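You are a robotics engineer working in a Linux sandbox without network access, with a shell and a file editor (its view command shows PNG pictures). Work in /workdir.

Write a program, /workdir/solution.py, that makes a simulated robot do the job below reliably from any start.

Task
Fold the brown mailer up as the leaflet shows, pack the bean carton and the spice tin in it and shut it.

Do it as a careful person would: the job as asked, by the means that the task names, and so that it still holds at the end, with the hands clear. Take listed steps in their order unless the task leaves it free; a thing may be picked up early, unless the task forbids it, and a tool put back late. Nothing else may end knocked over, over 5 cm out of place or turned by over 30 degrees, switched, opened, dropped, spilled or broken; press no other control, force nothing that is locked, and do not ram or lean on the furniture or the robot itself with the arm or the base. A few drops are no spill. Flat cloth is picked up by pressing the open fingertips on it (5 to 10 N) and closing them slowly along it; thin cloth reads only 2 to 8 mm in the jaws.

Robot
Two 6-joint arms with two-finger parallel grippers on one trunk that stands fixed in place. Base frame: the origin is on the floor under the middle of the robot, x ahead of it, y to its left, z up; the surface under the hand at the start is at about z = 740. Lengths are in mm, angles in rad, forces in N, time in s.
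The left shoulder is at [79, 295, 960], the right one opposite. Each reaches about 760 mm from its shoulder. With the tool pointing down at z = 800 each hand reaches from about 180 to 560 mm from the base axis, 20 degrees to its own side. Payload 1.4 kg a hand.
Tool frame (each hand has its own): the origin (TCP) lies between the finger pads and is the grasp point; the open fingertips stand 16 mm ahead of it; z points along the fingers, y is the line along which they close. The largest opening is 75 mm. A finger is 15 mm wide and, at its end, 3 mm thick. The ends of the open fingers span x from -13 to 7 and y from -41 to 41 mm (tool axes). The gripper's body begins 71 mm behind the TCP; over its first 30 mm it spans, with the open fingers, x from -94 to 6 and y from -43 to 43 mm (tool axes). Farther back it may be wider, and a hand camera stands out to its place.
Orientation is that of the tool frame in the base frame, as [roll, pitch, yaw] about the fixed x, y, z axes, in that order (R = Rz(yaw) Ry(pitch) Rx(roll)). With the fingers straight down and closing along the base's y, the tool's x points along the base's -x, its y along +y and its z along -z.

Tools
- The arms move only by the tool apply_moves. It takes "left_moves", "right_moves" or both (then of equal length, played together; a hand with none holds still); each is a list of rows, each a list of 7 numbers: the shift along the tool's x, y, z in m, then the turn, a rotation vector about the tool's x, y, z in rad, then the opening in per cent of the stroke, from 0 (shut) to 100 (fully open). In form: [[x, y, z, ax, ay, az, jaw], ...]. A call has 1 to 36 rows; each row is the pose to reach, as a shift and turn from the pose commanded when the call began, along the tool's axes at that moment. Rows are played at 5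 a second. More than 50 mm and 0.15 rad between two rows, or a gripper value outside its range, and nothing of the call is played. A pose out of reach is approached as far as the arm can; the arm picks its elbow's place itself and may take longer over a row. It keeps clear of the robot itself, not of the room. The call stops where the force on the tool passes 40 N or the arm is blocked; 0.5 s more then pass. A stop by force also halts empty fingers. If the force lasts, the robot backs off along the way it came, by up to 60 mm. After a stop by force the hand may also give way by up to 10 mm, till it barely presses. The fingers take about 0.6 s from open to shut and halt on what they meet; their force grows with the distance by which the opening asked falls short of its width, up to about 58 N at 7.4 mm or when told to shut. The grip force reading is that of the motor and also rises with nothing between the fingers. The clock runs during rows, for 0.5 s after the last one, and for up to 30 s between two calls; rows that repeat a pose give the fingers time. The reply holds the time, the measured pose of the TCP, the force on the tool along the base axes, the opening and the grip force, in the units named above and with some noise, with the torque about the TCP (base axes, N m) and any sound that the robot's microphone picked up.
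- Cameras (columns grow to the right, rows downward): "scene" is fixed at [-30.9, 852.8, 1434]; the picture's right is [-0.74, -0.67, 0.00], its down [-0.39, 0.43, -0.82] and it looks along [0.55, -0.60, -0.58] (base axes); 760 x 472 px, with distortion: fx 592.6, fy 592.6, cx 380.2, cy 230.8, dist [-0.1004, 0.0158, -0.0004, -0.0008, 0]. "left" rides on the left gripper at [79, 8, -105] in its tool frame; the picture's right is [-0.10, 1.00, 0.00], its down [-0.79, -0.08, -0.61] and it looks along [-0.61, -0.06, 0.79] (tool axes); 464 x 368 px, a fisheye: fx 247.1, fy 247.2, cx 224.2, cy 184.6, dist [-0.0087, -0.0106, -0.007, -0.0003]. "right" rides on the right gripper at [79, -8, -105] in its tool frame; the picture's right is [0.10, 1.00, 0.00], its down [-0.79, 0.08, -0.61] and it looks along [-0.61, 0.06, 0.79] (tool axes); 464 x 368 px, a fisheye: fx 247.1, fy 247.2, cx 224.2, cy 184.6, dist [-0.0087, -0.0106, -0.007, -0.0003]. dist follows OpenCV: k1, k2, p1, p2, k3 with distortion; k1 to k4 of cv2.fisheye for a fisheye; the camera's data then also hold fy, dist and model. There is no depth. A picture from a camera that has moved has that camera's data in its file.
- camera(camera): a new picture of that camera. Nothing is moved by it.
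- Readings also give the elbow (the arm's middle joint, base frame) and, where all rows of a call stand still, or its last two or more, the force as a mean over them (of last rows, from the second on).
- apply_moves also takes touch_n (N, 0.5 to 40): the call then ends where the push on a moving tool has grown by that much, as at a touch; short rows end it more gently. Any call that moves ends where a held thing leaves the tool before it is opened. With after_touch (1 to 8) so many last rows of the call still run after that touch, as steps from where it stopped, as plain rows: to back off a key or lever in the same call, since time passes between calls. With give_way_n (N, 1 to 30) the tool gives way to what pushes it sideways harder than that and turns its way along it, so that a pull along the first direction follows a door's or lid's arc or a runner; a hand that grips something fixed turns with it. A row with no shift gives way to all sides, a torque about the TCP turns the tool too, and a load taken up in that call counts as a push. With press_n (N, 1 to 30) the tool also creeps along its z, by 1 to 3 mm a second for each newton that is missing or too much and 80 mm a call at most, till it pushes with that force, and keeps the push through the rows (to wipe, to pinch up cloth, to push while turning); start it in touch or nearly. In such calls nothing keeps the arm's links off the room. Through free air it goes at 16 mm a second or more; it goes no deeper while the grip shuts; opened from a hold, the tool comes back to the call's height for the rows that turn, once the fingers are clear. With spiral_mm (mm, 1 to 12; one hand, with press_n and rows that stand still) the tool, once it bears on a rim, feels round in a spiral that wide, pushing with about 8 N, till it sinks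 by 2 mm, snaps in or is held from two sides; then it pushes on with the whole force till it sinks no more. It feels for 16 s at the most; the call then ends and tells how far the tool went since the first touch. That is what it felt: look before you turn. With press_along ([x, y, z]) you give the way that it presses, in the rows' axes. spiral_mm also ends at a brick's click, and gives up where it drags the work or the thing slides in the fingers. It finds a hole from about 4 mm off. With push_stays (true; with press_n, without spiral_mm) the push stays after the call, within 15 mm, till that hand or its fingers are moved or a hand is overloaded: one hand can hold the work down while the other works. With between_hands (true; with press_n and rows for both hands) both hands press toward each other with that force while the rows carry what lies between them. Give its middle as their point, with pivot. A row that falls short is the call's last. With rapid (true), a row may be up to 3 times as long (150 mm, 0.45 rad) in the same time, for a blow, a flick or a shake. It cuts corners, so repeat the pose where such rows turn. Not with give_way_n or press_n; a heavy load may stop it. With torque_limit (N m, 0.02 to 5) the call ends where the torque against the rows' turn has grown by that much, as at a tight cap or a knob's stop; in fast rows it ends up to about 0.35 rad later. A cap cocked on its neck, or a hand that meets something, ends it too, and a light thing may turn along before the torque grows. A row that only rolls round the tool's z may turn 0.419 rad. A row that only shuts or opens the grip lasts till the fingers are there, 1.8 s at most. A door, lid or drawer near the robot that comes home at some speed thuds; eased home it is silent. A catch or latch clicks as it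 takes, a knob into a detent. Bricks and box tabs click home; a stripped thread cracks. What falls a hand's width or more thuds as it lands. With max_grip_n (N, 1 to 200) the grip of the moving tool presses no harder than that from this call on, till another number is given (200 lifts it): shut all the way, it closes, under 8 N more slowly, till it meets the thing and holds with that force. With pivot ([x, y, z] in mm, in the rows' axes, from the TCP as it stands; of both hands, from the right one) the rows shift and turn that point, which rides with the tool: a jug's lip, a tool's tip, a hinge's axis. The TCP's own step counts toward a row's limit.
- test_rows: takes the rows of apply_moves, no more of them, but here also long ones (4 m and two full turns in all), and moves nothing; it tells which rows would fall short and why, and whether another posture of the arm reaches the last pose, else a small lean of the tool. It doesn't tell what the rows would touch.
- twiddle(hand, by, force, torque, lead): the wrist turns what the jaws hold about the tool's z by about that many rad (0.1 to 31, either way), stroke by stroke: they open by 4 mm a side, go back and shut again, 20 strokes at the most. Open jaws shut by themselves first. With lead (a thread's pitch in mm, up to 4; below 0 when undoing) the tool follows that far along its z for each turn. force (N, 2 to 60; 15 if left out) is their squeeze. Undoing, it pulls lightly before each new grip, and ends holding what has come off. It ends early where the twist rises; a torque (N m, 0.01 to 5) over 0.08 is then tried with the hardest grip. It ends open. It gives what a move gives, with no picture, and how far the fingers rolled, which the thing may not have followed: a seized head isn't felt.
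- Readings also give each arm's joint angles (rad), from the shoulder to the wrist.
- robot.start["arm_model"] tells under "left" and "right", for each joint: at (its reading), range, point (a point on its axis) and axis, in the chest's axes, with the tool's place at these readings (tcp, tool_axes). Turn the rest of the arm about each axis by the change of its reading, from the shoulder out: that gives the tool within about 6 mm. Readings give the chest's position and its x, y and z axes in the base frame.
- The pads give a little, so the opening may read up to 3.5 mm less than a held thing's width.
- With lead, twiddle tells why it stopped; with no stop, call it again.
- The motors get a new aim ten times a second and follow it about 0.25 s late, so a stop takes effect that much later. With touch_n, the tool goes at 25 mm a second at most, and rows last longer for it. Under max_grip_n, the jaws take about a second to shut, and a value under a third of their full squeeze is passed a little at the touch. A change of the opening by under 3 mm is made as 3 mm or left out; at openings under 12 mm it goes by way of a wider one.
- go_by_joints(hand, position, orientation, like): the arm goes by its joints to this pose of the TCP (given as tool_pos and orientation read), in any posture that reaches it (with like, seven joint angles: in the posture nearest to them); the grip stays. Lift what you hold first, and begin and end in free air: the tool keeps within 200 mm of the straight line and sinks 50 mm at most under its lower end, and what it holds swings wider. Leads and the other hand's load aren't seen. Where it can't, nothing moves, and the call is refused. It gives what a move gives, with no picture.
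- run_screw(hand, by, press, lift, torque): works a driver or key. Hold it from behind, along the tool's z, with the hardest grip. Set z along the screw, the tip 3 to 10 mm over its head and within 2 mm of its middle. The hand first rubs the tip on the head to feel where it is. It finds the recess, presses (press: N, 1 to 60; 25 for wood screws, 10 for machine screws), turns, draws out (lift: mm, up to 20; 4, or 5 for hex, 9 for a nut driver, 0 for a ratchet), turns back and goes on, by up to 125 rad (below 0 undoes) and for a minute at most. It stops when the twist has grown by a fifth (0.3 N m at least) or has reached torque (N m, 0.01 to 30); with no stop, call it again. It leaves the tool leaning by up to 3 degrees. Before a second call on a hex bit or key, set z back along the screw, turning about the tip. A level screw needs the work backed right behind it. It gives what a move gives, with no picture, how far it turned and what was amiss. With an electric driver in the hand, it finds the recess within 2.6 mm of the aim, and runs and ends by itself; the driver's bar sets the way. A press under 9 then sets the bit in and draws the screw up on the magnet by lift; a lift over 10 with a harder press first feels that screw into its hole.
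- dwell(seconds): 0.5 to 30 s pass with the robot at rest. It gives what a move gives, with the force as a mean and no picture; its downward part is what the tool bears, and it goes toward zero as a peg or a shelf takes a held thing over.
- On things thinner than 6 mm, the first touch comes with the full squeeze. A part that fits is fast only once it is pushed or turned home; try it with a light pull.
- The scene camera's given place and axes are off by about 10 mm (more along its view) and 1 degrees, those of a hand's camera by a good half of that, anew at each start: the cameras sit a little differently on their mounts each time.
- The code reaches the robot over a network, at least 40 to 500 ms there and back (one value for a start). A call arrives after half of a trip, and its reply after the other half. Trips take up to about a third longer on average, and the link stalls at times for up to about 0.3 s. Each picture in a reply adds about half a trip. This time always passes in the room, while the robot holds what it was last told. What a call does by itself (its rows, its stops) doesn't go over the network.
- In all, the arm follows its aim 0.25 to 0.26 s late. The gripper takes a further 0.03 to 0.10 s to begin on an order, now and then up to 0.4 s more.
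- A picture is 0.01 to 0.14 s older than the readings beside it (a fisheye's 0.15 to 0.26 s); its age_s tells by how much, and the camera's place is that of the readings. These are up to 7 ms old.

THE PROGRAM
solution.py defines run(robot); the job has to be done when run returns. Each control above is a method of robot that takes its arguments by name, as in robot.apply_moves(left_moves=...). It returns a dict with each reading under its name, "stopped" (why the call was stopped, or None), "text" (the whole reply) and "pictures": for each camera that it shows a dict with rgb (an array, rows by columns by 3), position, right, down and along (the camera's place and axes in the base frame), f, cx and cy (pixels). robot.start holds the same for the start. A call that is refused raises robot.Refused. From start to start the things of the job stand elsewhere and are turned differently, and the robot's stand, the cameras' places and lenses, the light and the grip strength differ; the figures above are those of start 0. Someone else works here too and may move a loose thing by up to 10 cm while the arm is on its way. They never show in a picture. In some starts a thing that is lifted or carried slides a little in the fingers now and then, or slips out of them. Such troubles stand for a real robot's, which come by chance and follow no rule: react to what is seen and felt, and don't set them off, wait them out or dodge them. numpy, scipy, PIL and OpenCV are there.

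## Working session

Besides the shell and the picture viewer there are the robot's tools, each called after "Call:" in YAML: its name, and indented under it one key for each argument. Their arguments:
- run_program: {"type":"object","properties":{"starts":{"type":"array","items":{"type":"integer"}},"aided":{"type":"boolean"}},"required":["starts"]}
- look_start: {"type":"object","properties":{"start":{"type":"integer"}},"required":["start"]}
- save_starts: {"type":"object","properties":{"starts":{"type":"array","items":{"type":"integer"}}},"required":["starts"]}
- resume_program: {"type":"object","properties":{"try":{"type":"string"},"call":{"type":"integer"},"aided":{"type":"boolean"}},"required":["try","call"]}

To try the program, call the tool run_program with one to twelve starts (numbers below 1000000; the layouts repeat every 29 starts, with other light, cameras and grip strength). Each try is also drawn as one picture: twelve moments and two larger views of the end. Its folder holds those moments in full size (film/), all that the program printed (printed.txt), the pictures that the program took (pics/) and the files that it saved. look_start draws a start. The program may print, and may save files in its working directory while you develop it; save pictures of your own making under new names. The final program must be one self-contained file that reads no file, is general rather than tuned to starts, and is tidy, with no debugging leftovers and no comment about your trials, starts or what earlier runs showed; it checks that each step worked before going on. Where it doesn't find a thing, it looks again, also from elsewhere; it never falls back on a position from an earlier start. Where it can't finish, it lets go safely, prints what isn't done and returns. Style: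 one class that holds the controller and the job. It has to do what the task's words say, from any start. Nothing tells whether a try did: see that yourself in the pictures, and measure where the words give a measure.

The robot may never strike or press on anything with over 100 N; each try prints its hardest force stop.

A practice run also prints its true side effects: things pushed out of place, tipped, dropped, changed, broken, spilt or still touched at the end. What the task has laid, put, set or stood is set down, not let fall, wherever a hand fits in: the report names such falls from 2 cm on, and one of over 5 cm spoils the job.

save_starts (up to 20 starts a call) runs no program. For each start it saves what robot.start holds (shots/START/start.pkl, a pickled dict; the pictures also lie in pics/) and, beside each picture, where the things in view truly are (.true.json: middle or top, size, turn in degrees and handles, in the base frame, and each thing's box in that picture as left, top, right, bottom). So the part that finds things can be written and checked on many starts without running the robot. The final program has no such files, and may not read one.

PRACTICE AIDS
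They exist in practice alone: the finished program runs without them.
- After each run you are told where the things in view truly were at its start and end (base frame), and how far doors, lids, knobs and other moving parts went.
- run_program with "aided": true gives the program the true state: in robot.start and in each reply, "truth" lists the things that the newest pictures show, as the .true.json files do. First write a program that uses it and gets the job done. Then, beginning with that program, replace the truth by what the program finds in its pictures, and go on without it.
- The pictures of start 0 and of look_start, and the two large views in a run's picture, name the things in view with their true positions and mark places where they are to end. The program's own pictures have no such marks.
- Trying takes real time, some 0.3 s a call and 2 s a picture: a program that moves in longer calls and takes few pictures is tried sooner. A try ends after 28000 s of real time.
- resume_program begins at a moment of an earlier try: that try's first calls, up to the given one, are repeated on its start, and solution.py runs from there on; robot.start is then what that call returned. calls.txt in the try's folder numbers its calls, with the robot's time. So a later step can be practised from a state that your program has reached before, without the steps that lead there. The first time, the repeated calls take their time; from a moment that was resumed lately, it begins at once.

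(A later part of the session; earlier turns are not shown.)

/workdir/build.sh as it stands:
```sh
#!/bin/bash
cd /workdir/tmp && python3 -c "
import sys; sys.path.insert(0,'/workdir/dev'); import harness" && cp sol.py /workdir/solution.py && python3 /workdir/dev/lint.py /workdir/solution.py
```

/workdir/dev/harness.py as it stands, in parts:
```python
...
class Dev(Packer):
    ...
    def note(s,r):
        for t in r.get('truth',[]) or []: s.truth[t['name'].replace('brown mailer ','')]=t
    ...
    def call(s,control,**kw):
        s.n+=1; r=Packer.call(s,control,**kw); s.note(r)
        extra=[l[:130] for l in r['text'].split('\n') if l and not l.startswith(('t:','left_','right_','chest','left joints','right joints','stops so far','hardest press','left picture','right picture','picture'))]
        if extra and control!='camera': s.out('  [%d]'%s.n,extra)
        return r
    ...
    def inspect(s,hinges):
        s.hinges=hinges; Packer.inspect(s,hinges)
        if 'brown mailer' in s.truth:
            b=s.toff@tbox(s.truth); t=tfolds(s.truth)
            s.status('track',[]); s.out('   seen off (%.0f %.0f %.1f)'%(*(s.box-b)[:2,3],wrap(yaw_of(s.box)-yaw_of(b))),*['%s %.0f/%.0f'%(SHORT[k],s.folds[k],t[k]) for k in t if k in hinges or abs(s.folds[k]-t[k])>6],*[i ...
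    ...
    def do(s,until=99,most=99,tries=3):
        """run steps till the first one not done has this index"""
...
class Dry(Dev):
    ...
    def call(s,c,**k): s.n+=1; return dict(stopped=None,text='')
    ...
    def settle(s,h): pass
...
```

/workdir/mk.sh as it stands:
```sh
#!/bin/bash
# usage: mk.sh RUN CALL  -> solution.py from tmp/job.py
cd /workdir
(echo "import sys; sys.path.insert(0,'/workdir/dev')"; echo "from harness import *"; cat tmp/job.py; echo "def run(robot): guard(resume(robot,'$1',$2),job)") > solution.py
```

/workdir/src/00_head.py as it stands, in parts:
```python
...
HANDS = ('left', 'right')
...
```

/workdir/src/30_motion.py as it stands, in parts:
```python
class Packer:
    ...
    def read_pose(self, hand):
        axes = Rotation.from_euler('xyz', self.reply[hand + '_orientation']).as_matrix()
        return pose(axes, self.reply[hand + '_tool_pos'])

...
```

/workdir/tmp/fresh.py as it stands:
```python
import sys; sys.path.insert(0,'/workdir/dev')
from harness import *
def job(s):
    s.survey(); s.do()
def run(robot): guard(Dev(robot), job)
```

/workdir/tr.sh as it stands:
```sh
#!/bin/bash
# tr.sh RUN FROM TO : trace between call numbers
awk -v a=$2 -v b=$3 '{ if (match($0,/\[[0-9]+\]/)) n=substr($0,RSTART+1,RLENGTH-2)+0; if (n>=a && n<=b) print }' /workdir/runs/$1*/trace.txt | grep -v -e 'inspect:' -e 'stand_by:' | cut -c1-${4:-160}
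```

View /workdir/tmp/m.png

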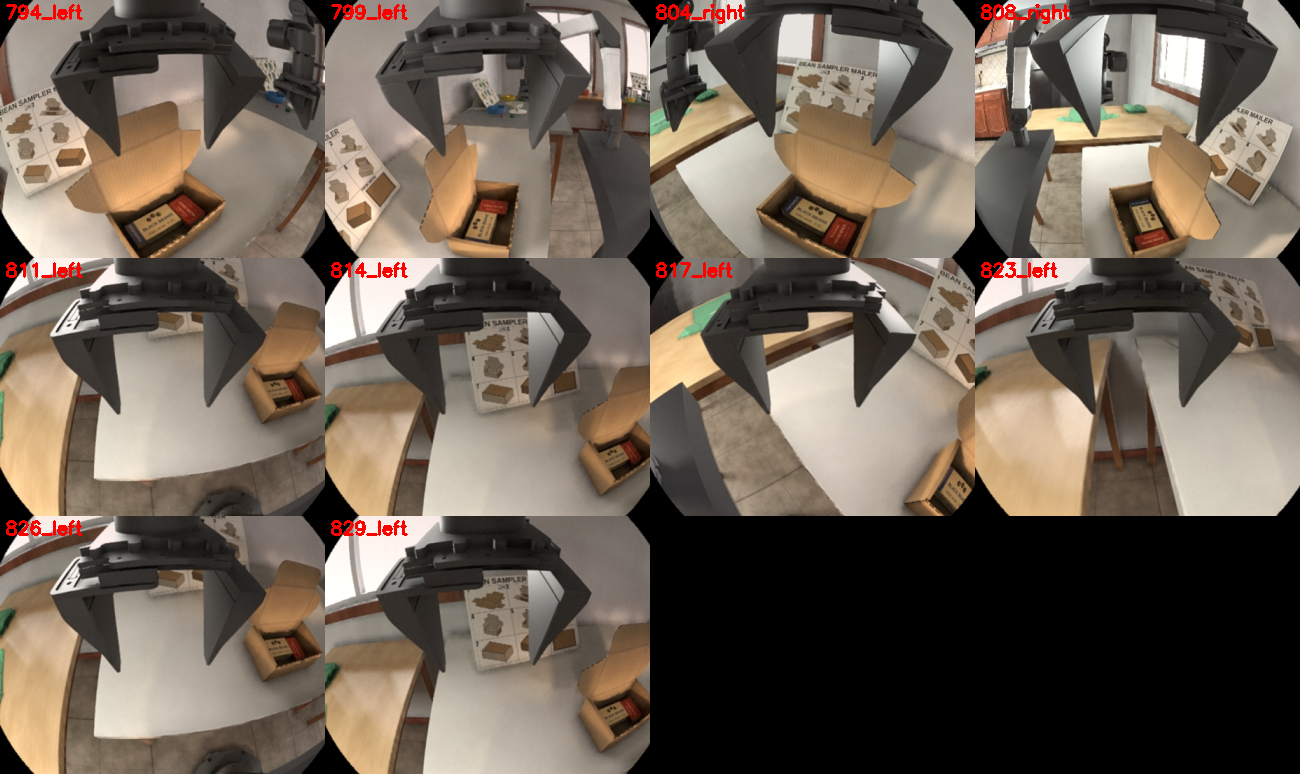

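```bash
cd /workdir && cat dev/harness.py | head -150; cat dev/data.py; cp -r src tmp/src_138; cp solution.py tmp/solution_138.py; cp tmp/fresh.py solution.py
```

```text
import sys,os,glob,pickle,inspect,copy
sys.path.insert(0,'/workdir/dev')
SRC=''.join(open(f).read()+('' if f.endswith(('30_motion.py',)) or int(os.path.basename(f)[:2])>=30 else '\n\n') for f in sorted(glob.glob('/workdir/src/[0-9]*.py')))
open('sol.py','w').write(SRC)
exec(compile(SRC,'sol.py','exec')); del run
np.set_printoptions(precision=1,suppress=True,linewidth=160)
import lib,cal,box as BX
np.set_printoptions(precision=0,suppress=True,linewidth=160)
NAMES={'front wall':'front','back wall':'back','lid':'lid','tuck flap':'tuck'}
for s_,S_ in (('right',1),('left',-1)):
    for a_,c_ in (('front ear',)*2,('back ear',)*2,('lid wing','wing'),('outer wall','outer'),('wall top','ridge'),('inner wall','inner')): NAMES[s_+' '+a_]=(c_,S_)
SHORT={k:(k if isinstance(k,str) else {'front ear':'fear','back ear':'bear','ridge':'top'}.get(k[0],k[0])+'RL'[k[1]<0]) for k in HINGES}
def tfolds(truth): return {NAMES[n]:t['now'] for n,t in truth.items() if n in NAMES}
def tbox(truth): t=truth['brown mailer']; return flat_pose(*t['centre'][:2],t['yaw'])
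class Dev(Packer):
    aided=True; verbose=False; clear=True
    def __init__(s,robot):
        Packer.__init__(s,robot); s.n=0; s.truth={}; s.boot(); s.note(robot.start)
    def boot(s): s.states={}; s.shots=[]; s.trace=open('trace.txt','w'); s.warned=set()
    def note(s,r):
        for t in r.get('truth',[]) or []: s.truth[t['name'].replace('brown mailer ','')]=t
    def snap(s):
        d={k:v for k,v in s.__dict__.items() if k not in('robot','states','shots','trace','warned','table','room','area','rec')}; d['reply']={k:v for k,v in s.reply.items() if k!='pictures'}
        s.states[s.n]=pickle.dumps(d)
    def save(s): s.snap(); s.states['maps']=(s.table,s.room); pickle.dump(s.states,open('states.pkl','wb')); pickle.dump(s.shots,open('shots.pkl','wb')); s.trace.flush()
    def out(s,*a,show=False):
        print(*a,file=s.trace)
        if show or s.verbose: print(*a)
    def call(s,control,**kw):
        s.n+=1; r=Packer.call(s,control,**kw); s.note(r)
        extra=[l[:130] for l in r['text'].split('\n') if l and not l.startswith(('t:','left_','right_','chest','left joints','right joints','stops so far','hardest press','left picture','right picture','picture'))]
        if extra and control!='camera': s.out('  [%d]'%s.n,extra)
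        return r
    def where(s):
        for f in inspect.stack(0)[2:]:
            if f.function not in('play','work','help','jump','land','bear_down','let_up'): return '%s:%d'%(f.function,f.lineno)
    def status(s,tag='',hands=None,show=False):
        o='[%d] %s'%(s.n,tag)
        for h in ([s.worker] if hands is None else hands): o+=' %s(%.0f %.0f %.1f) F(%.0f %.0f %.0f)'%(h[0],*s.tip(h),*(s.box[:3,:3].T@s.read_force(h)*s.mirror))+(' g%.1f/%.0f'%(s.read_gap(h),s.reply[h+'_grip_force']) if s.read_gap(h)>1 else '')
        if 'brown mailer' in s.truth:
            m=s.truth['brown mailer']; b=' | %d %d %d %d%s '%(*m['centre'],m['yaw'],' tilt %s'%m['tilt'] if m['tilt'] else ''); o+=b if show or b!=getattr(s,'lastb',0) else ' | '; s.lastb=b
            f=tfolds(s.truth); old=getattr(s,'shown',{}); o+=' '.join('%s=%.0f'%(SHORT[k],a) for k,a in f.items() if abs(a-old.get(k,0))>(1.5 if not show else -1) and (not show or abs(a)>1))
            s.shown={k:a if abs(a-old.get(k,0))>1.5 else old.get(k,0) for k,a in f.items()}
        s.out(o,show=show)
    def check(s):
        if not(s.clear and 'brown mailer' in s.truth): return
        ang={SHORT[k]:a for k,a in tfolds(s.truth).items()}; M=tbox(s.truth)
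        for h in HANDS:
            for m in BX.check(h,inv(M)@s.tool_pose(h),s.read_gap(h)/.75,ang,M,lim=5,q0=s.read_joints(h)).split(' | '):
                if m and not m.startswith(('tip','fing')) and (h,m) not in s.warned: s.warned.add((h,m)); s.out('     !',h,m)
        g=BX.gap(s.tool_pose('left'),s.tool_pose('right'))
        if -500<g<8: s.out('     ! GAP',g)
    def command(s,arm,way):
        r=Packer.command(s,arm,way); s.rec.append((HANDS[arm is s.arms['right']],arm.q.copy(),way.gap,arm.shift)); return r
    def pathcheck(s,f0,qs,M):
        import coll
        f1=tfolds(s.truth) if s.aided else s.folds; worst={}
        ang={SHORT[k]:a for k,a in f0.items()}; moving={SHORT[k] for k in f0 if abs(f0[k]-f1.get(k,0))>6}
        for n,(p,*_) in BX.PAN.items():
            if p in moving: moving.add(n)
        for i,(h,q,gap,sh) in enumerate(s.rec):
            qs[h]=q; G=inv(M)@pose(origin=sh)@forward(s.arms[h],q)
            g=coll.gapq(qs['left'],qs['right'])
            if g<12 and g<worst.get('GAP',(99,))[0]: worst['GAP']=(g,apply(G,TIP))
            for m in BX.check(h,G,gap/.75,ang,M,lim=4,q0=q).split(' | '):
                if not m or m.startswith(('tip','fing','UNR')) or m.split()[0].split('-')[-1] in moving: continue
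                k,v=m.rsplit(' ',1); k=h[0]+' '+k
                if float(v)<worst.get(k,(999,))[0]: worst[k]=(float(v),apply(G,TIP))
        worst={k:v for k,v in worst.items() if (k,round(v[0])) not in getattr(s,'said',())}; s.said=getattr(s,'said',set())|{(k,round(v[0])) for k,v in worst.items()}
        if worst: s.out('     !',' '.join('%s %.0f@%s'%(k,v,str(p.round()).replace('. ',' ').replace('  ',' ')) for k,(v,p) in worst.items()))
    def play(s,ways,**kw):
        s.snap(); s.rec=[]; f0=dict(tfolds(s.truth) if s.aided else s.folds); qs={h:s.arms[h].q for h in HANDS}
        M=tbox(s.truth) if s.aided else s.box
        try: Packer.play(s,ways,**kw)
        finally:
            if inspect.stack(0)[1].function!='land':
                s.status(s.where(),list(ways))
                if s.clear: s.pathcheck(f0,qs,M)
            s.rec=[]
    def jump(s,*a): s.snap(); s.rec=[]; Packer.jump(s,*a)
    def land(s,h,w): Packer.land(s,h,w); s.out('   land',h,'%.1f'%s.arms[h].shift[2],s.read_force(h))
    def picture(s,c):
        s.snap(); s.n+=1; r=s.robot.camera(camera=c); s.note(r); p=r['pictures'][c]
        s.shots.append(dict(n=s.n,cam=c,pic=p,truth=copy.deepcopy(s.truth),state=s.states[s.n-1])); return p
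    pic=picture
    def tpark(s,name,h,to):
        t=s.truth[name]; c=vec(*t['centre'][:2],743); rad=np.degrees(np.arctan2(c[1]-(300 if h=='left' else -300),c[0]-60))
        R=aim((t['yaw']-rad+90)%180-90+rad,15); W=lambda p,z,g=None: Way(R,vec(p[0],p[1],z),np.zeros(3),g)
        s.jump(h,W(c,800)); s.play({h:[W(c,790,75),W(c,745)]},hold=2); s.play({h:[W(c,745,0)]},hold=3,max_grip_n=12)
        s.play({h:[W(c,790),W(to,790),W(to,750)]},hold=1); s.play({h:[W(to,744)]},step=4,hold=1); s.play({h:[W(to,744,75)]},hold=2,max_grip_n=200); s.play({h:[W(to,830)]})
    def away(s,h): s.jump(h,Way(aim(20 if h=='right' else -20,0),vec(320,300 if h=='left' else -300,880),np.zeros(3),None))
    def peek(s):
        s.box=s.toff@tbox(s.truth); s.folds.update(tfolds(s.truth))
    def calibrate(s,views):
        r=Packer.calibrate(s,views)
        if s.aided: s.toff=s.box@inv(tbox(s.truth))
        return r
    chop=()
    def view_mailer(s):
        V=Packer.view_mailer(s); s.shots[-1]['track']=(len(V),s.hinges); return V
    def inspect(s,hinges):
        s.hinges=hinges; Packer.inspect(s,hinges)
        if 'brown mailer' in s.truth:
            b=s.toff@tbox(s.truth); t=tfolds(s.truth)
            s.status('track',[]); s.out('   seen off (%.0f %.0f %.1f)'%(*(s.box-b)[:2,3],wrap(yaw_of(s.box)-yaw_of(b))),*['%s %.0f/%.0f'%(SHORT[k],s.folds[k],t[k]) for k in t if k in hinges or abs(s.folds[k]-t[k])>6],*[i.name[-3:] for i in s.packed])
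    def work(s,*ways,**kw):
        if sys._getframe(1).f_code.co_name in s.chop and len(ways)>3:
            for i in range(0,len(ways),2): Packer.work(s,*ways[i:i+2],**kw); s.pic('scene')
        else: Packer.work(s,*ways,**kw)
    def attempt(s,act,*a):
        def wrapped(*a):
            try: act(*a)
            except Snag as e:
                import traceback; s.out('SNAG',str(e)[:90],*['%s:%d'%(x.name,x.lineno) for x in traceback.extract_tb(e.__traceback__)[1:] if x.name not in('play','work','help','send','jump')]); raise
        return Packer.attempt(s,wrapped,*a)
    def do(s,until=99,most=99,tries=3):
        """run steps till the first one not done has this index"""
        s.marks=[]
        for _ in range(most):
            todo=[(i,x) for i,x in enumerate(s.steps()) if not x.done]
            if not todo or todo[0][0]>=until: break
            i,st=todo[0]
            if s.tries[st.name]>=TRIES: raise Snag('again and again: '+st.name)
            s.snap(); s.out('== %d %s [%d]'%(i,st.name,s.n)); s.stage=i; s.marks.append('%d:%d'%(i,s.n))
            if not s.advance(st): raise Snag('no inspection')
def resume(robot,run,n):
    st=pickle.load(open(glob.glob('/workdir/runs/%s*/states.pkl'%run)[0],'rb')); s=Dev.__new__(Dev); s.__dict__.update(__import__('compat').loads(st[n],sys.modules[__name__])); s.robot=robot; s.boot(); s.table,s.room=st['maps']; s.area=s.room>-130; s.rec=[]; s.tabs=Counter(s.__dict__.get('tabs',{})); s.__dict__.setdefault('packed',set()); s.__dict__.setdefault('tries',Counter()); return s
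def guard(s,f):
    try: f(s)
    except Snag as e: s.out('SNAG',e,show=True); import traceback; print([(x.name,x.lineno) for x in traceback.extract_tb(e.__traceback__)][3:])
    except Exception as e:
        import traceback; print('CRASH',repr(e)[:200],[(x.name,x.lineno) for x in traceback.extract_tb(e.__traceback__)][2:])
    finally: s.status('end',[],show=True); print(*getattr(s,'marks',[])); s.save()

class Dry(Dev):
    """No robot: moves are only checked."""
    aided=False; robot=SimpleNamespace(Refused=KeyboardInterrupt)
    def attempt(s,act,*a): act(*a); return True
    def call(s,c,**k): s.n+=1; return dict(stopped=None,text='')
    def snap(s): pass
    def status(s,tag='',*a,**k): s.tag=tag
    def out(s,*a,**k): print(s.tag,*a)
    def tool_pose(s,h): a=s.arms[h]; return pose(origin=a.shift)@forward(a,a.q)
    def read_force(s,h): return np.zeros(3)
    def settle(s,h): pass
    def land(s,h,w): s.play({h:[w]})
    def bear_down(s,h,w,p): s.play({h:[w]}); return p
def dry(run,n,box=None,**folds):
    st=pickle.load(open(glob.glob('/workdir/runs/%s*/states.pkl'%run)[0],'rb')); s=Dry.__new__(Dry); s.__dict__.update(__import__('compat').loads(st[n],sys.modules[__name__])); s.tag=''
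    s.folds.update(tfolds(s.truth)); s.box=tbox(s.truth) if box is None else flat_pose(*box)
import glob,pickle
def shots(run):
    d=glob.glob('/workdir/runs/%s'%run)[0]; S=pickle.load(open(d+'/shots.pkl','rb'))
    import compat,harness
    for x in S: x['state']=compat.loads(x['state'],harness)
    return S
def offline(S,i=0):
    """a Dry controller with the state of shot i, and the views of all shots"""
    import harness as H, numpy as np
    s=H.Dry.__new__(H.Dry); s.__dict__.update(S[i]['state']); s.tag=''
    for a in s.arms.values():
        if not hasattr(a,'grey'): a.grey=np.zeros(3)
        if not hasattr(a,'lens'): p=S[0]['pic']; a.offset=np.zeros(3); a.lens=np.r_[p['f'],p['cx'],p['cy'],p['dist']]
    return s
def view_of(s,x):
    import harness as H, numpy as np
    r=x['state']['reply']; h=x['cam']
    return s.develop(H.SimpleNamespace(hand=h,rgb=x['pic']['rgb'],q=np.array(r[h+'_joint angles'])[H.JOINTS],gap=r[h+'_finger_gap']))
```

Call:
run_program:
  starts: [100,104,110]
  aided: true

```text
start 100: the program ran to its end; ended at 1887 s after 963 calls; force stops 1, the hardest at 40 N; side effects: none; picture: runs/139_start100/film.png
truly, at the start (base frame, mm): brown mailer middle [454.0, -59.0, 741.0], turned 146.0 degrees; bean carton middle [461.0, 280.0, 751.0], turned 44.0 degrees; brown mailer inside top [451.0, -63.0, 743.0], turned 146.0 degrees; spice tin middle [470.0, -418.0, 749.0], turned -92.0 degrees; brown mailer right inner wall middle [278.0, 58.0, 741.0], turned to 0.0 degrees (shut 90.0, open 0.0); brown mailer right wall top middle [308.0, 38.0, 741.0], turned to 0.0 degrees (shut 90.0, open 0.0); brown mailer right front ear middle [400.0, 90.0, 741.0], turned to -0.0 degrees (shut 90.0, open 0.0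); brown mailer right outer wall middle [339.0, 17.0, 741.0], turned to -0.0 degrees (shut 90.0, open 0.0); brown mailer right back ear middle [295.0, -67.0, 741.0], turned to 0.0 degrees (shut 90.0, open 0.0); brown mailer front wall middle [507.0, 20.0, 741.0], turned to 0.0 degrees (shut 90.0, open 0.0); brown mailer back wall middle [400.0, -139.0, 741.0], turned to -0.0 degrees (shut 90.0, open 0.0); brown mailer tuck flap middle [298.0, -292.0, 741.0], turned to -0.0 degrees (shut 90.0, open 0.0); brown mailer right lid wing middle [250.0, -152.0, 741.0], turned to 0.0 degrees (shut 90.0, open 0.0); brown mailer left lid wing middle [446.0, -283.0, 741.0], turned to 0.0 degrees (shut 90.0, open 0.0); brown mailer lid middle [348.0, -217.0, 741.0], turned to -0.0 degrees (shut 90.0, open 0.0); brown mailer left front ear middle [612.0, -52.0, 741.0], turned to -0.0 degrees (shut 90.0, open 0.0)
truly, at the end (base frame, mm): brown mailer right wall top middle [441.0, -106.0, 809.0], turned to 90.7 degrees (shut 90.0, open 0.0); brown mailer left wall top middle [418.0, 93.0, 810.0], turned to 89.5 degrees (shut 90.0, open 0.0); brown mailer right lid wing middle [441.0, -98.0, 782.0], turned to 89.1 degrees (shut 90.0, open 0.0); brown mailer right outer wall middle [441.0, -109.0, 776.0], turned to 89.6 degrees (shut 90.0, open 0.0); brown mailer right inner wall middle [440.0, -102.0, 776.0], turned to 88.7 degrees (shut 90.0, open 0.0); brown mailer lid middle [430.0, -6.0, 807.0], turned to 91.1 degrees (shut 90.0, open 0.0); brown mailer left outer wall middle [418.0, 97.0, 776.0], turned to 89.6 degrees (shut 90.0, open 0.0); brown mailer left inner wall middle [419.0, 90.0, 776.0], turned to 89.9 degrees (shut 90.0, open 0.0); brown mailer left lid wing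 middle [420.0, 85.0, 782.0], turned to 90.0 degrees (shut 90.0, open 0.0); brown mailer front wall middle [368.0, -13.0, 775.0], turned to 89.2 degrees (shut 90.0, open 0.0); brown mailer tuck flap middle [371.0, -13.0, 774.0], turned to 88.6 degrees (shut 90.0, open 0.0); brown mailer back wall middle [490.0, 1.0, 776.0], turned to 91.1 degrees (shut 90.0, open 0.0)
truly, parts that move: brown mailer right inner wall turns from 90 (shut) to 0 (open) degrees: 0 at the start, -0.9 to 99 on the way, 88.7 at the end; brown mailer right wall top turns from 90 (shut) to 0 (open) degrees: 0 at the start, -0.1 to 99.8 on the way, 90.7 at the end; brown mailer right front ear turns from 90 (shut) to 0 (open) degrees: -0 at the start, -60.8 to 152.3 on the way, 89.5 at the end; brown mailer right outer wall turns from 90 (shut) to 0 (open) degrees: -0 at the start, -0 to 90.4 on the way, 89.6 at the end; brown mailer right back ear turns from 90 (shut) to 0 (open) degrees: 0 at the start, -25.3 to 161.6 on the way, 89.6 at the end; brown mailer front wall turns from 90 (shut) to 0 (open) degrees: 0 at the start, 0 to 156.1 on the way, 89.2 at the end; brown mailer back wall turns from 90 (shut) to 0 (open) degrees: -0 at the start, -0 to 147.7 on the way, 91.1 at the end; brown mailer tuck flap turns from 90 (shut) to 0 (open) degrees: -0 at the start, -1.4 to 134.6 on the way, 88.6 at the end
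Trouble: the bean carton has slipped from the fingers
Trouble: stopped in row 2 (left hand): the force on the tool passed its limit at 40 N (the readings are from after the stop); the commanded pose is now the measured one
[963] end | 429 -6 741 -84 innerR=89 topR=91 fearR=90 outerR=90 bearR=90 front=89 back=91 tuck=89 wingR=89 wingL=90 lid=91 fearL=90 bearL=90 outerL=90 topL=90 innerL=90
0:57 0:122 1:189 2:229 3:276 4:317 5:355 6:380 7:416 8:451 9:505 10:582 11:622 13:681 14:729 15:779 16:805 16:832 17:899 18:924

start 104: the program ran to its end; ended at 2038 s after 1036 calls; force stops 1, the hardest at 40 N; side effects: none; picture: runs/139_start104/film.png
truly, at the start (base frame, mm): brown mailer middle [471.0, -203.0, 741.0], turned -112.0 degrees; bean carton middle [567.0, 212.0, 751.0], turned -148.0 degrees; brown mailer inside top [475.0, -204.0, 743.0], turned -112.0 degrees; spice tin middle [514.0, -451.0, 749.0], turned 66.0 degrees; brown mailer right inner wall middle [392.0, -399.0, 741.0], turned to 0.0 degrees (shut 90.0, open 0.0); brown mailer right wall top middle [406.0, -365.0, 741.0], turned to 0.0 degrees (shut 90.0, open 0.0); brown mailer right outer wall middle [420.0, -330.0, 741.0], turned to 0.0 degrees (shut 90.0, open 0.0); brown mailer right front ear middle [336.0, -285.0, 741.0], turned to -0.0 degrees (shut 90.0, open 0.0); brown mailer right back ear middle [511.0, -356.0, 741.0], turned to 0.0 degrees (shut 90.0, open 0.0); brown mailer right lid wing middle [603.0, -383.0, 741.0], turned to 0.0 degrees (shut 90.0, open 0.0)
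truly, at the end (base frame, mm): brown mailer right wall top middle [424.0, -107.0, 810.0], turned to 90.1 degrees (shut 90.0, open 0.0); brown mailer right lid wing middle [424.0, -100.0, 782.0], turned to 89.1 degrees (shut 90.0, open 0.0); brown mailer right outer wall middle [424.0, -111.0, 776.0], turned to 89.6 degrees (shut 90.0, open 0.0); brown mailer right inner wall middle [424.0, -104.0, 776.0], turned to 89.3 degrees (shut 90.0, open 0.0); brown mailer lid middle [415.0, -8.0, 807.0], turned to 91.1 degrees (shut 90.0, open 0.0); brown mailer left wall top middle [405.0, 92.0, 810.0], turned to 88.6 degrees (shut 90.0, open 0.0); brown mailer front wall middle [353.0, -13.0, 775.0], turned to 89.2 degrees (shut 90.0, open 0.0); brown mailer tuck flap middle [356.0, -13.0, 774.0], turned to 88.5 degrees (shut 90.0, open 0.0); brown mailer left outer wall middle [405.0, 95.0, 776.0], turned to 89.6 degrees (shut 90.0, open 0.0); brown mailer left inner wall middle [406.0, 88.0, 776.0], turned to 90.8 degrees (shut 90.0, open 0.0); brown mailer left lid wing middle [407.0, 84.0, 782.0], turned to 89.1 degrees (shut 90.0, open 0.0)
truly, parts that move: brown mailer right inner wall turns from 90 (shut) to 0 (open) degrees: 0 at the start, -1.1 to 109.1 on the way, 89.3 at the end; brown mailer right wall top turns from 90 (shut) to 0 (open) degrees: 0 at the start, 0 to 99.7 on the way, 90.1 at the end; brown mailer right outer wall turns from 90 (shut) to 0 (open) degrees: 0 at the start, -0.1 to 90.4 on the way, 89.6 at the end; brown mailer right front ear turns from 90 (shut) to 0 (open) degrees: -0 at the start, -64.3 to 152.3 on the way, 89.5 at the end; brown mailer right back ear turns from 90 (shut) to 0 (open) degrees: 0 at the start, -21.3 to 162.1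 on the way, 89.6 at the end; brown mailer right lid wing turns from 90 (shut) to 0 (open) degrees: 0 at the start, 0 to 161.1 on the way, 89.1 at the end; brown mailer front wall turns from 90 (shut) to 0 (open) degrees: 0 at the start, 0 to 157.1 on the way, 89.2 at the end; brown mailer back wall turns from 90 (shut) to 0 (open) degrees: -0 at the start, -0 to 146.3 on the way, 91.1 at the end
Trouble: stopped in row 3 (left hand): the force on the tool passed its limit at 40 N (the readings are from after the stop); the commanded pose is now the measured one
Trouble: the spice tin has slipped from the fingers
[1036] end | 415 -8 741 -85 innerR=89 topR=90 outerR=90 fearR=90 bearR=90 wingR=89 front=89 back=91 fearL=90 outerL=90 lid=91 bearL=90 innerL=91 topL=89 wingL=89 tuck=88
0:57 0:135 1:170 2:208 3:253 4:297 5:337 6:362 7:397 8:432 9:486 10:564 11:600 11:648 12:704 13:729 13:767 14:828 15:877 16:903 17:972 18:997

start 110: the program ran to its end; ended at 1790 s after 894 calls; force stops 0; side effects: none; picture: runs/139_start110/film.png
truly, at the start (base frame, mm): brown mailer middle [366.0, -16.0, 741.0], turned -141.0 degrees; bean carton middle [372.0, 425.0, 751.0], turned 151.0 degrees; brown mailer inside top [369.0, -19.0, 743.0], turned -141.0 degrees; spice tin middle [383.0, -421.0, 749.0], turned -23.0 degrees; brown mailer right back ear middle [327.0, -170.0, 741.0], turned to 0.0 degrees (shut 90.0, open 0.0); brown mailer right outer wall middle [260.0, -103.0, 741.0], turned to 0.0 degrees (shut 90.0, open 0.0); brown mailer right wall top middle [231.0, -127.0, 741.0], turned to 0.0 degrees (shut 90.0, open 0.0); brown mailer right inner wall middle [203.0, -150.0, 741.0], turned to 0.0 degrees (shut 90.0, open 0.0); brown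 mailer right lid wing middle [396.0, -237.0, 741.0], turned to 0.0 degrees (shut 90.0, open 0.0); brown mailer back wall middle [427.0, -90.0, 741.0], turned to -0.0 degrees (shut 90.0, open 0.0); brown mailer right front ear middle [208.0, -24.0, 741.0], turned to -0.0 degrees (shut 90.0, open 0.0); brown mailer front wall middle [306.0, 58.0, 741.0], turned to 0.0 degrees (shut 90.0, open 0.0); brown mailer left front ear middle [405.0, 138.0, 741.0], turned to -0.0 degrees (shut 90.0, open 0.0); brown mailer lid middle [486.0, -162.0, 741.0], turned to -0.0 degrees (shut 90.0, open 0.0); brown mailer left outer wall middle [473.0, 71.0, 741.0], turned to 0.0 degrees (shut 90.0, open 0.0); brown mailer left wall top middle [502.0, 95.0, 741.0], turned to 0.0 degrees (shut 90.0, open 0.0)
truly, at the end (base frame, mm): brown mailer right wall top middle [434.0, -103.0, 810.0], turned to 89.6 degrees (shut 90.0, open 0.0); brown mailer right lid wing middle [435.0, -95.0, 782.0], turned to 89.1 degrees (shut 90.0, open 0.0); brown mailer right outer wall middle [435.0, -106.0, 776.0], turned to 89.6 degrees (shut 90.0, open 0.0); brown mailer right inner wall middle [434.0, -99.0, 776.0], turned to 89.8 degrees (shut 90.0, open 0.0); brown mailer lid middle [425.0, -3.0, 807.0], turned to 91.5 degrees (shut 90.0, open 0.0); brown mailer left wall top middle [415.0, 97.0, 810.0], turned to 89.2 degrees (shut 90.0, open 0.0); brown mailer front wall middle [363.0, -9.0, 775.0], turned to 89.3 degrees (shut 90.0, open 0.0); brown mailer tuck flap middle [366.0, -9.0, 774.0], turned to 88.1 degrees (shut 90.0, open 0.0); brown mailer left outer wall middle [414.0, 100.0, 776.0], turned to 89.6 degrees (shut 90.0, open 0.0); brown mailer left inner wall middle [415.0, 93.0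, 776.0], turned to 90.2 degrees (shut 90.0, open 0.0); brown mailer left lid wing middle [417.0, 89.0, 782.0], turned to 89.1 degrees (shut 90.0, open 0.0)
truly, parts that move: brown mailer right back ear turns from 90 (shut) to 0 (open) degrees: 0 at the start, -22.9 to 163.9 on the way, 89.6 at the end; brown mailer right outer wall turns from 90 (shut) to 0 (open) degrees: 0 at the start, 0 to 90.4 on the way, 89.6 at the end; brown mailer right wall top turns from 90 (shut) to 0 (open) degrees: 0 at the start, -0.1 to 99.8 on the way, 89.6 at the end; brown mailer right inner wall turns from 90 (shut) to 0 (open) degrees: 0 at the start, -0.8 to 107.7 on the way, 89.8 at the end; brown mailer right lid wing turns from 90 (shut) to 0 (open) degrees: 0 at the start, -0.2 to 160.8 on the way, 89.1 at the end; brown mailer back wall turns from 90 (shut) to 0 (open) degrees: -0 at the start, -0 to 146.6 on the way, 90.7 at the end; brown mailer right front ear turns from 90 (shut) to 0 (open) degrees: -0 at the start, -63.2 to 148.7 on the way, 89.5 at the end; brown mailer front wall turns from 90 (shut) to 0 (open) degrees: 0 at the start, 0 to 156.8 on the way, 89.3 at the end
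[894] end | 424 -3 741 -84 bearR=90 outerR=90 topR=90 innerR=90 wingR=89 back=91 fearR=90 front=89 fearL=90 lid=92 outerL=90 topL=89 tuck=88 innerL=90 bearL=90 wingL=89
0:57 1:142 2:181 3:228 4:270 5:307 6:332 7:367 8:402 9:455 10:514 11:553 12:612 13:637 14:686 15:735 16:761 17:830 18:855
```

```bash
cd /workdir && ./build.sh >/dev/null; grep -n -B14 -A8 SNAG runs/139_start100/trace.txt | grep -v -e J4.lim -e '   land' | cut -c1-200 | tail -50; echo ======; grep -n -B14 -A6 SNAG runs/139_start104/trace.txt | grep -v -e J4.lim -e '   land' | cut -c1-200
```

```text
41-[76] set_down:1593 r(-287 291 3.9) F(1 -0 1) g49.6/16 | 
42-[77] set_down:1594 r(-287 291 3.2) F(-0 -0 1) g74.6/0 | 
43-[78] set_down:1595 r(-288 290 70.4) F(-1 -1 -1) g74.6/0 | 
44-[79] pick:1552 l(183 -288 60.2) F(3 1 2) g74.9/0 | 
45-[80] pick:1553 l(183 -288 60.2) F(3 1 0) g74.9/0 | 
46-[83] grasp:1570 l(183 -286 41.2) F(-0 -0 2) g74.9/0 | 
47-[84] grasp:1570 l(180 -286 32.1) F(1 0 2) g74.9/0 | 
48-[85] grasp:1572 l(179 -287 14.3) F(0 -0 2) g74.9/0 | 
50-[94] grasp:1575 l(182 -287 2.2) F(-0 -0 -2) g74.9/0 | 
51-[95] grasp:1576 l(181 -285 3.3) F(-1 -0 -1) g54.1/14 | 
52-[96] grasp:1577 l(182 -285 23.8) F(-0 0 -3) g54.1/14 | 
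53-  [97] ['stopped in row 8 (left hand): the held thing left the tool; the commanded pose is now the measured one']
54-[98] set_down:1591 l(153 -423 25.0) F(4 4 -0) g12.8/0 | 
55:SNAG the bean carton has slipped from the fingers lay_out:1771 clear_way:1239 park:1251 set_down:1592 make_sure:1587
56-[99] withdraw:973 r(-283 292 73.6) F(-3 -1 -0) g74.6/0 | 
57-[100] withdraw:975 r(-278 283 133.7) F(4 0 -1) g74.6/0 | 
59-[100] withdraw:975 r(-278 283 133.7) F(4 0 -1) g74.6/0 | 
61-[101] withdraw:973 l(158 -419 23.1) F(-2 -1 -0) | 
62-[102] withdraw:975 l(165 -424 89.2) F(1 -0 -2) | 
63-[103] withdraw:975 l(170 -426 127.0) F(-1 -1 -1) | 
--
613-[797] stand_by:1097 l(344 -100 201.7) F(0 0 1) g74.9/0 | 
614-[798] view_mailer:1166 r(-29 -82 289.1) F(-2 -2 -2) g74.9/0 | 
615-[799] view_mailer:1167 r(-29 -82 289.1) F(-2 -2 -2) g74.9/0 | 
616-[802] view_mailer:1166 r(-143 -76 322.3) F(1 2 1) g74.9/0 | 
617-[803] view_mailer:1167 r(-143 -76 322.4) F(1 2 2) g74.9/0 | 
618-[805] track | 
619-   seen off (1 0 -0.6) lid 5/5 tin ton
620-== 16 fold the flaps of the lid [805]
621-[806] clamp_lid:1681 r(-182 53 199.0) F(1 -2 0) g49.9/0 | 
622-[807] clamp_lid:1682 r(-75 54 139.6) F(-1 0 2) g49.9/0 | 
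623-[808] clamp_lid:1683 r(-74 57 141.6) F(-1 0 2) g2.2/59 | 434 -3 742 -86 lid=5
624-[809] fold_flap:1656 l(176 75 147.4) F(-0 -3 0) | 
625-  [810] ['stopped in row 2 (left hand): the force on the tool passed its limit at 40 N (the readings are from after the stop); the commanded']
626-[810] fold_flap:1657 l(145 76 122.1) F(-1 0 -2) | 434 -4 741 -87 wingL=4
627:SNAG stopped in row 2 (left hand): the force on the tool passed its limit at 40 N (the readings fold_flaps:1896 fold_flap:1657
628-[811] withdraw:973 l(145 75 121.0) F(0 0 0) | 434 -4 742 -87 
629-[812] withdraw:975 l(186 67 167.6) F(1 -1 -2) | wingL=1
630-[813] withdraw:973 r(-73 55 139.8) F(-1 1 1) g28.2/0 | 434 -4 741 -87 
631-[814] withdraw:975 r(-122 58 169.6) F(1 -3 0) g28.2/0 | 
632-[815] stand_by:1097 r(-317 -147 201.2) F(0 3 0) g28.2/0 | 
633-[816] view_mailer:1166 l(42 -70 274.6) F(0 -1 -1) g74.9/0 | 
634-[817] view_mailer:1167 l(42 -70 274.6) F(-0 -0 -1) g74.9/0 | 
635-[820] view_mailer:1166 l(146 -53 306.5) F(-0 1 0) g74.9/0 | 
======
463-[610] roll_side:1469 r(222 -15 6.7) F(2 2 -2) | innerR=1 topR=16 outerR=4
464-[611] roll_side:1470 r(120 -13 84.2) F(2 0 2) g57.6/0 | innerR=7 topR=28 outerR=76 fearR=88
465-[612] roll_side:1471 r(86 -13 69.7) F(-0 1 1) g57.8/0 | innerR=12 topR=57 outerR=90 fearR=90
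466-[613] roll_side:1472 r(86 -12 54.4) F(1 -2 2) g49.0/0 | topR=99
467-[614] roll_side:1474 r(88 -12 43.0) F(1 -2 3) g46.1/0 | innerR=29
468-[615] roll_side:1474 r(89 -11 37.4) F(-1 -1 4) g43.2/0 | innerR=36
469-[616] roll_side:1474 r(91 -11 27.9) F(-1 -2 3) g40.3/0 | innerR=47
470-[617] roll_side:1474 r(92 -12 20.8) F(-1 -1 2) g37.4/0 | innerR=54
471-[618] roll_side:1477 r(94 -11 21.9) F(1 -1 1) g23.6/23 | innerR=69 topR=93
472-[619] roll_side:1478 r(95 -11 22.5) F(-1 0 1) g20.5/25 | innerR=79 topR=86
473-[620] let_go:1001 r(95 -11 22.6) F(-3 2 -1) g25.4/1 | innerR=74 topR=90
474-[621] press_ridge:1486 r(97 20 20.9) F(-2 -1 1) g25.4/1 | 443 4 741 -90 
475-  [622] ['stopped in row 3 (left hand): the force on the tool passed its limit at 40 N (the readings are from after the stop); the commanded']
476-[622] press_ridge:1488 r(95 25 23.9) F(2 -7 12) g17.6/0 | 445 4 741 -90 innerR=94 topR=77
477:SNAG stopped in row 3 (left hand): the force on the tool passed its limit at 40 N (the readings fold_side_wall:1862 press_tabs:1506 press_ridge:1488
478-[623] withdraw:973 r(95 25 23.2) F(0 -1 2) g43.4/0 | 445 5 741 -90 innerR=82 topR=75 outerR=88
479-[624] withdraw:975 r(98 -11 72.5) F(-0 3 -0) g43.4/0 | innerR=52 topR=59 outerR=71 fearR=88 bearR=88
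480-[625] withdraw:975 r(97 -32 103.0) F(-1 1 -0) g43.4/0 | outerR=51 fearR=86
481-[626] withdraw:975 r(96 -52 135.0) F(0 0 -1) g43.4/0 | 
482-[627] withdraw:973 l(-41 -7 1.4) F(0 -3 12) | 
483-[628] withdraw:975 l(-54 -36 54.5) F(2 2 -1) | 443 6 741 -90 
--
577-== 13 pack the spice tin [729]
578-[730] stand_by:1097 l(-334 -111 200.5) F(0 -1 0) g74.9/0 | 
579-[731] pick:1552 r(552 71 59.2) F(-2 -3 0) g74.8/0 | 
580-[732] pick:1553 r(552 71 59.3) F(-2 -3 1) g74.8/0 | 
581-[735] grasp:1570 r(550 66 41.1) F(0 -0 2) g74.8/0 | 
582-[736] grasp:1570 r(551 70 33.5) F(-3 -3 1) g74.8/0 | 
583-[737] grasp:1572 r(550 69 9.1) F(-1 0 1) g74.8/0 | 
585-[740] grasp:1575 r(549 70 3.1) F(2 1 -2) g74.8/0 | 
586-[741] grasp:1576 r(549 68 4.3) F(0 1 -1) g49.8/15 | 
587-[742] grasp:1577 r(549 67 24.1) F(1 -0 -3) g49.8/15 | 
588-[743] pack:1874 r(550 68 70.4) F(2 2 -1) g49.8/15 | 
589-  [744] ['heard: thud', 'stopped in row 22 (right hand): the held thing left the tool; the commanded pose is now the measured one']
590-[745] stow:1613 r(202 -32 130.8) F(0 1 -1) g15.8/0 | 
591:SNAG the spice tin has slipped from the fingers pack:1875 stow:1614 make_sure:1587
592-[746] withdraw:973 r(202 -30 132.8) F(-0 1 -1) g41.5/0 | 
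593-[747] withdraw:975 r(195 -60 187.5) F(1 0 -2) g41.5/0 | 
594-[748] withdraw:973 l(-335 -112 199.0) F(0 -0 1) g74.9/0 | 
595-[749] withdraw:975 l(-334 -112 266.5) F(-0 0 -1) g74.9/0 | 
596-[750] stand_by:1097 r(325 -117 200.4) F(-0 -2 -2) g41.5/0 | 
597-[751] view_mailer:1166 l(-34 -68 275.6) F(-2 -3 -2) g74.9/0 | 
```

```bash
cd /workdir && ./tr.sh 139_start104 968 1036 170 | grep -v -e J4.lim -e ...land -e view_mailer
```

```text
[972] track | 
   seen off (-1 -1 0.5) wingR 87/86 lid 4/3 wingL 105/104 tuck 74/76 tin ton
== 17 set the wings square [972]
[973] spread_wings:1722 l(-171 -6 135.7) F(-0 -1 1) g50.0/0 | 
     ! l near-robot 141@[-151  37 314.]
[974] spread_wings:1722 r(172 -4 139.1) F(-0 -0 1) g50.0/0 | 
[975] spread_wings:1723 l(-83 33 113.2) F(-1 -1 2) g50.0/0 r(83 34 113.8) F(2 -2 1) g50.0/0 | 
     ! l near-robot 146@[-169  -5 140.]
[976] spread_wings:1725 l(-95 31 114.5) F(1 2 -2) g50.0/0 r(94 30 114.7) F(-1 2 -2) g50.0/0 | wingL=98
[977] spread_wings:1725 l(-102 29 114.0) F(2 1 -2) g50.0/0 r(100 30 115.0) F(-1 2 -2) g50.0/0 | wingL=92
[978] spread_wings:1725 l(-106 30 113.8) F(2 1 -1) g50.0/0 r(106 30 117.1) F(-1 2 -2) g50.0/0 | wingL=87
[979] spread_wings:1726 l(-172 -3 138.9) F(2 2 -1) g50.0/0 r(171 -4 138.9) F(-2 2 -2) g50.0/0 | 
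[997] track | 
   seen off (-1 -1 0.5) wingR 87/86 lid 4/3 wingL 88/87 tuck 73/76 tin ton
== 18 shut the lid [997]
[999] lead_tuck:1747 r(0 49 226.3) F(0 1 1) g60.0/0 | 
[1000] lead_tuck:1748 r(0 47 198.4) F(0 -0 1) g60.0/0 | lid=5
[1001] lead_tuck:1750 r(0 26 182.3) F(0 3 2) g54.0/0 | lid=16 tuck=85
[1002] lead_tuck:1750 r(-1 9 162.7) F(-1 3 2) g46.1/0 | lid=18 tuck=104
[1003] lead_tuck:1750 r(-3 -2 146.2) F(0 0 2) g33.8/1 | lid=31 tuck=116
[1004] lead_tuck:1752 r(-2 -10 135.7) F(-1 0 6) g33.8/1 | lid=38 tuck=118
[1005] lead_tuck:1752 r(-2 -15 125.1) F(-0 1 4) g37.3/2 | wingR=88 lid=44
[1006] lead_tuck:1752 r(-2 -19 114.6) F(2 -3 4) g37.3/2 | lid=51
[1007] lead_tuck:1752 r(-3 -20 103.3) F(1 -4 4) g40.8/2 | 424 -6 741 -86 lid=58 tuck=116
[1008] lead_tuck:1752 r(-2 -22 95.9) F(1 -2 5) g41.4/2 | 425 -6 741 -86 back=91 lid=62 tuck=114
[1009] lead_tuck:1752 r(-2 -23 88.1) F(-0 -1 4) g44.8/2 | 427 -6 741 -86 lid=68 tuck=107
[1010] press_lid:1756 r(-2 -45 89.4) F(-2 3 1) g70.3/1 | 416 -7 741 -85 lid=64 tuck=105
[1011] press_lid:1756 r(-1 -49 78.1) F(0 1 4) g70.1/0 | 415 -7 741 -85 lid=72 tuck=102
[1012] press_lid:1756 r(-1 -51 70.0) F(1 -0 4) g70.1/0 | lid=79 tuck=99
[1013] press_lid:1756 r(-1 -52 62.9) F(0 0 4) g70.1/1 | lid=84 wingL=89 tuck=95
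[1014] press_lid:1756 r(-1 -53 57.3) F(0 0 5) g70.2/1 | lid=88 tuck=92
[1015] press_lid:1756 r(-1 -53 53.6) F(-1 1 5) g70.2/1 | lid=90 tuck=89
[1016] press_lid:1756 r(-1 -56 52.9) F(0 0 5) g70.3/1 | 
[1017] press_lid:1757 r(1 -52 66.4) F(-0 -0 -2) g70.1/0 | 415 -8 741 -85 
[1018] press_lid:1758 r(2 -43 98.0) F(-0 -0 -2) g70.1/0 | 
[1036] track | 
   seen off (-1 -1 0.6) wingR 87/89 lid 103/91 wingL 88/89 tuck 95/88 tin ton
[1036] end | 415 -8 741 -85 innerR=89 topR=90 outerR=90 fearR=90 bearR=90 wingR=89 front=89 back=91 fearL=90 outerL=90 lid=91 bearL=90 innerL=91 topL=89 wingL=89 tuck=88
```

```bash
cd /workdir && python3 - <<'E'
import cv2,numpy as np
d='runs/138_start104/pics/'
rows=[]
for ns in (['932_left','936_left','941_right','945_right'],['972_left','976_left','981_right','985_right']):
    r=[]
    for n in ns:
        i=cv2.imread(d+n+'.png')[::-1,::-1]
        r.append(cv2.resize(i[150:368,120:350],None,fx=2,fy=2,interpolation=cv2.INTER_CUBIC))
    rows.append(np.hstack(r))
cv2.imwrite('tmp/m.png',np.vstack(rows))
E
awk '$1>=908 && $1<=945' runs/138_start104/calls.txt | tr '\n' ';'; cat runs/138_start104/pics/932_left.json; cat runs/138_start104/pics/972_left.json
```

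```text
908 1603.9 s dwell;909 1604.0 s camera;910 1606.4 s apply_moves;911 1607.4 s apply_moves;912 1608.5 s dwell;913 1608.6 s camera;914 1612.8 s apply_moves;915 1616.8 s apply_moves;916 1617.9 s apply_moves;917 1619.0 s dwell;918 1619.1 s camera;919 1621.6 s apply_moves;920 1622.7 s apply_moves;921 1623.8 s dwell;922 1623.9 s camera;923 1627.6 s apply_moves;924 1630.0 s apply_moves;925 1631.1 s apply_moves;926 1632.3 s apply_moves;927 1633.5 s apply_moves;928 1634.8 s apply_moves;929 1636.0 s apply_moves;930 1637.2 s apply_moves;931 1638.5 s apply_moves;932 1639.7 s apply_moves;933 1641.0 s apply_moves;934 1642.0 s apply_moves;935 1643.8 s apply_moves;936 1645.0 s apply_moves;937 1646.3 s apply_moves;938 1647.3 s apply_moves;939 1648.4 s apply_moves;940 1649.4 s apply_moves;941 1650.5 s apply_moves;942 1652.1 s apply_moves;943 1654.1 s apply_moves;944 1660.4 s apply_moves;945 1664.1 s apply_moves;{"position": [258.5, 91.3, 1096.4], "right": [0.5232, 0.8512, 0.0406], "down": [0.4504, -0.3166, 0.8348], "along": [0.7235, -0.4184, -0.549], "f": 247.1, "cx": 224.2, "cy": 184.6, "fy": 247.2, "dist": [-0.0087, -0.0106, -0.007, -0.0003], "model": "fisheye", "age_s": 0.249}{"position": [260.3, 91.1, 1101.7], "right": [0.5244, 0.8509, 0.0296], "down": [0.5353, -0.3566, 0.7657], "along": [0.6622, -0.3857, -0.6425], "f": 247.1, "cx": 224.2, "cy": 184.6, "fy": 247.2, "dist": [-0.0087, -0.0106, -0.007, -0.0003], "model": "fisheye", "age_s": 0.246}
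```

View /workdir/tmp/m.png

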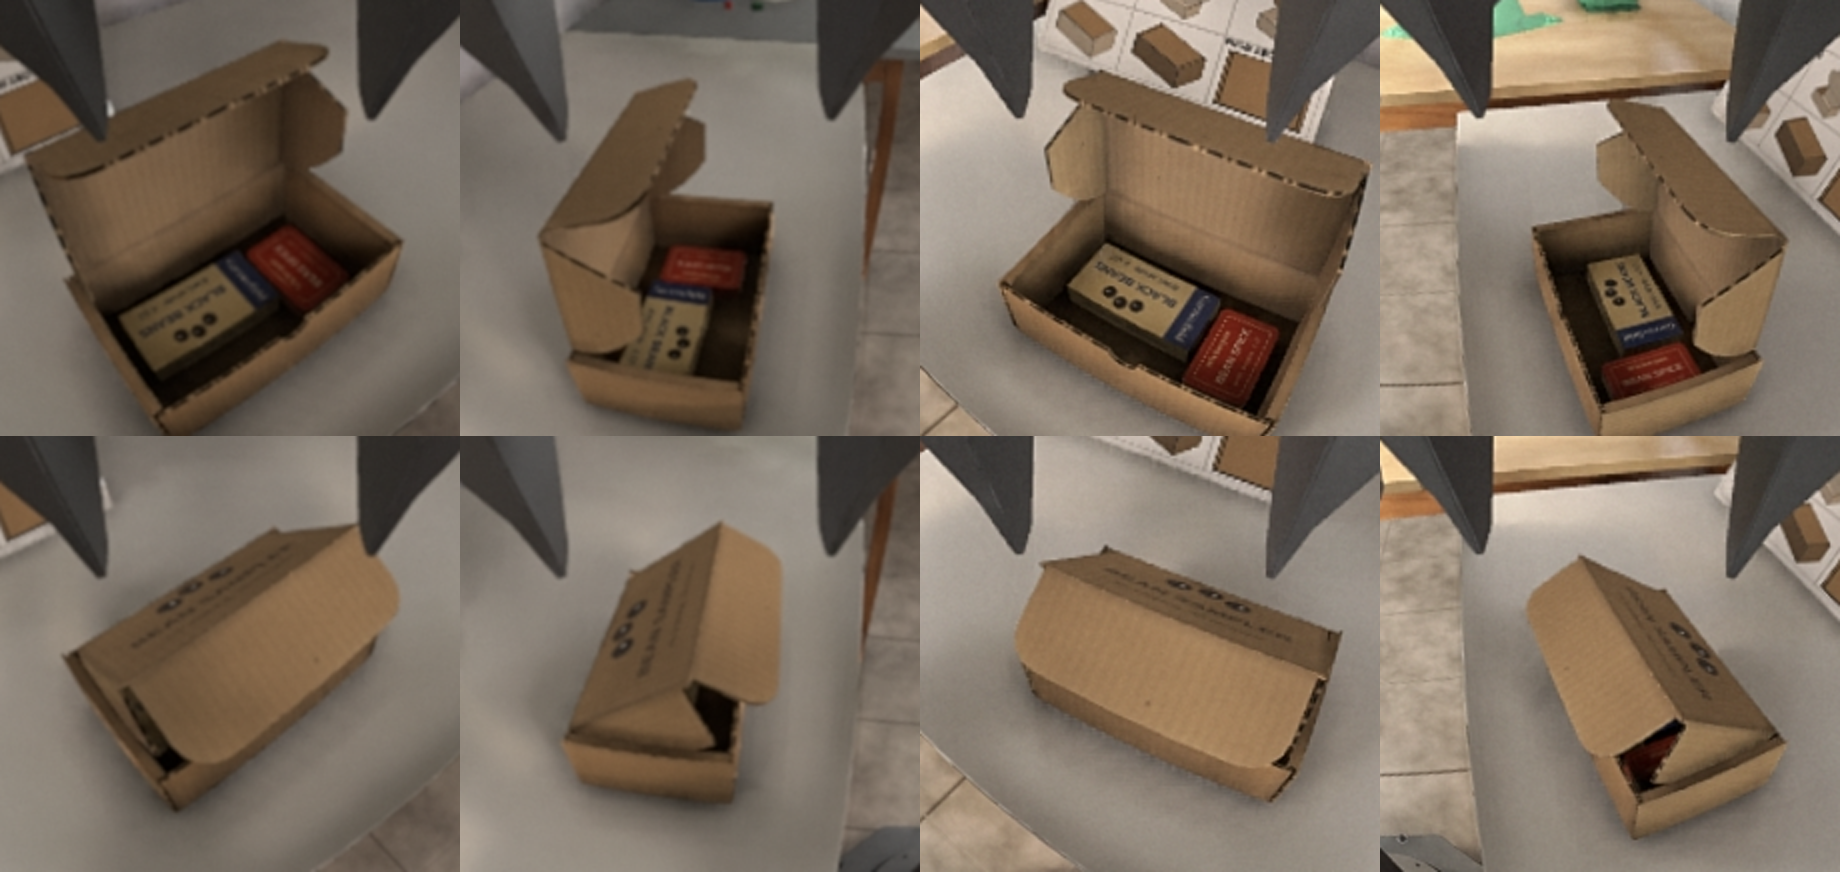

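```bash
cd /workdir && cat >> dev/harness.py <<'E'
def resync(s):
    """take over a try whose commanded poses are not known"""
    s.reply=s.robot.start; s.note(s.robot.start); s.call('dwell',seconds=.5)
    for h in HANDS:
        p=s.read_pose(h); p[2,3]+=15
        s.call('go_by_joints',hand=h,position=list(p[:3,3]),orientation=list(Rotation.from_matrix(p[:3,:3]).as_euler('xyz')),like=list(s.reply[h+'_joint angles']))
        s.arms[h].told=p
    for h in HANDS: s.settle(h)
E
sed -n '/^def dry/,/^def resync/p' dev/harness.py | tail -5
cat > tmp/job.py <<'E'
def job(s):
    resync(s)
    s.inspect(['lid','tuck',('wing',1),('wing',-1)])
    s.do(most=1)
E
./mk.sh 139_start104 997
```

```text
    o=[((BX.pdist(apply(inv(F),P),BX.PAN[n][3])-r).min(),k+'-'+n) for n,F in BX.panels(a).items() if n not in skip for k,(P,r) in parts.items()]
    o+=[((C[7:,0]-coll.SP[7:,4]).min()-165,'trunk'),(np.degrees(np.abs(s.arms[h].limits.T-q).min())-5,'limit')]
    o+=[((parts[k][0][:,2]-parts[k][1]).min(),k+'-table') for k in ('body','cam','wrist')]
    v=min(o); return (round(v[0]),v[1]),q
def resync(s):
```

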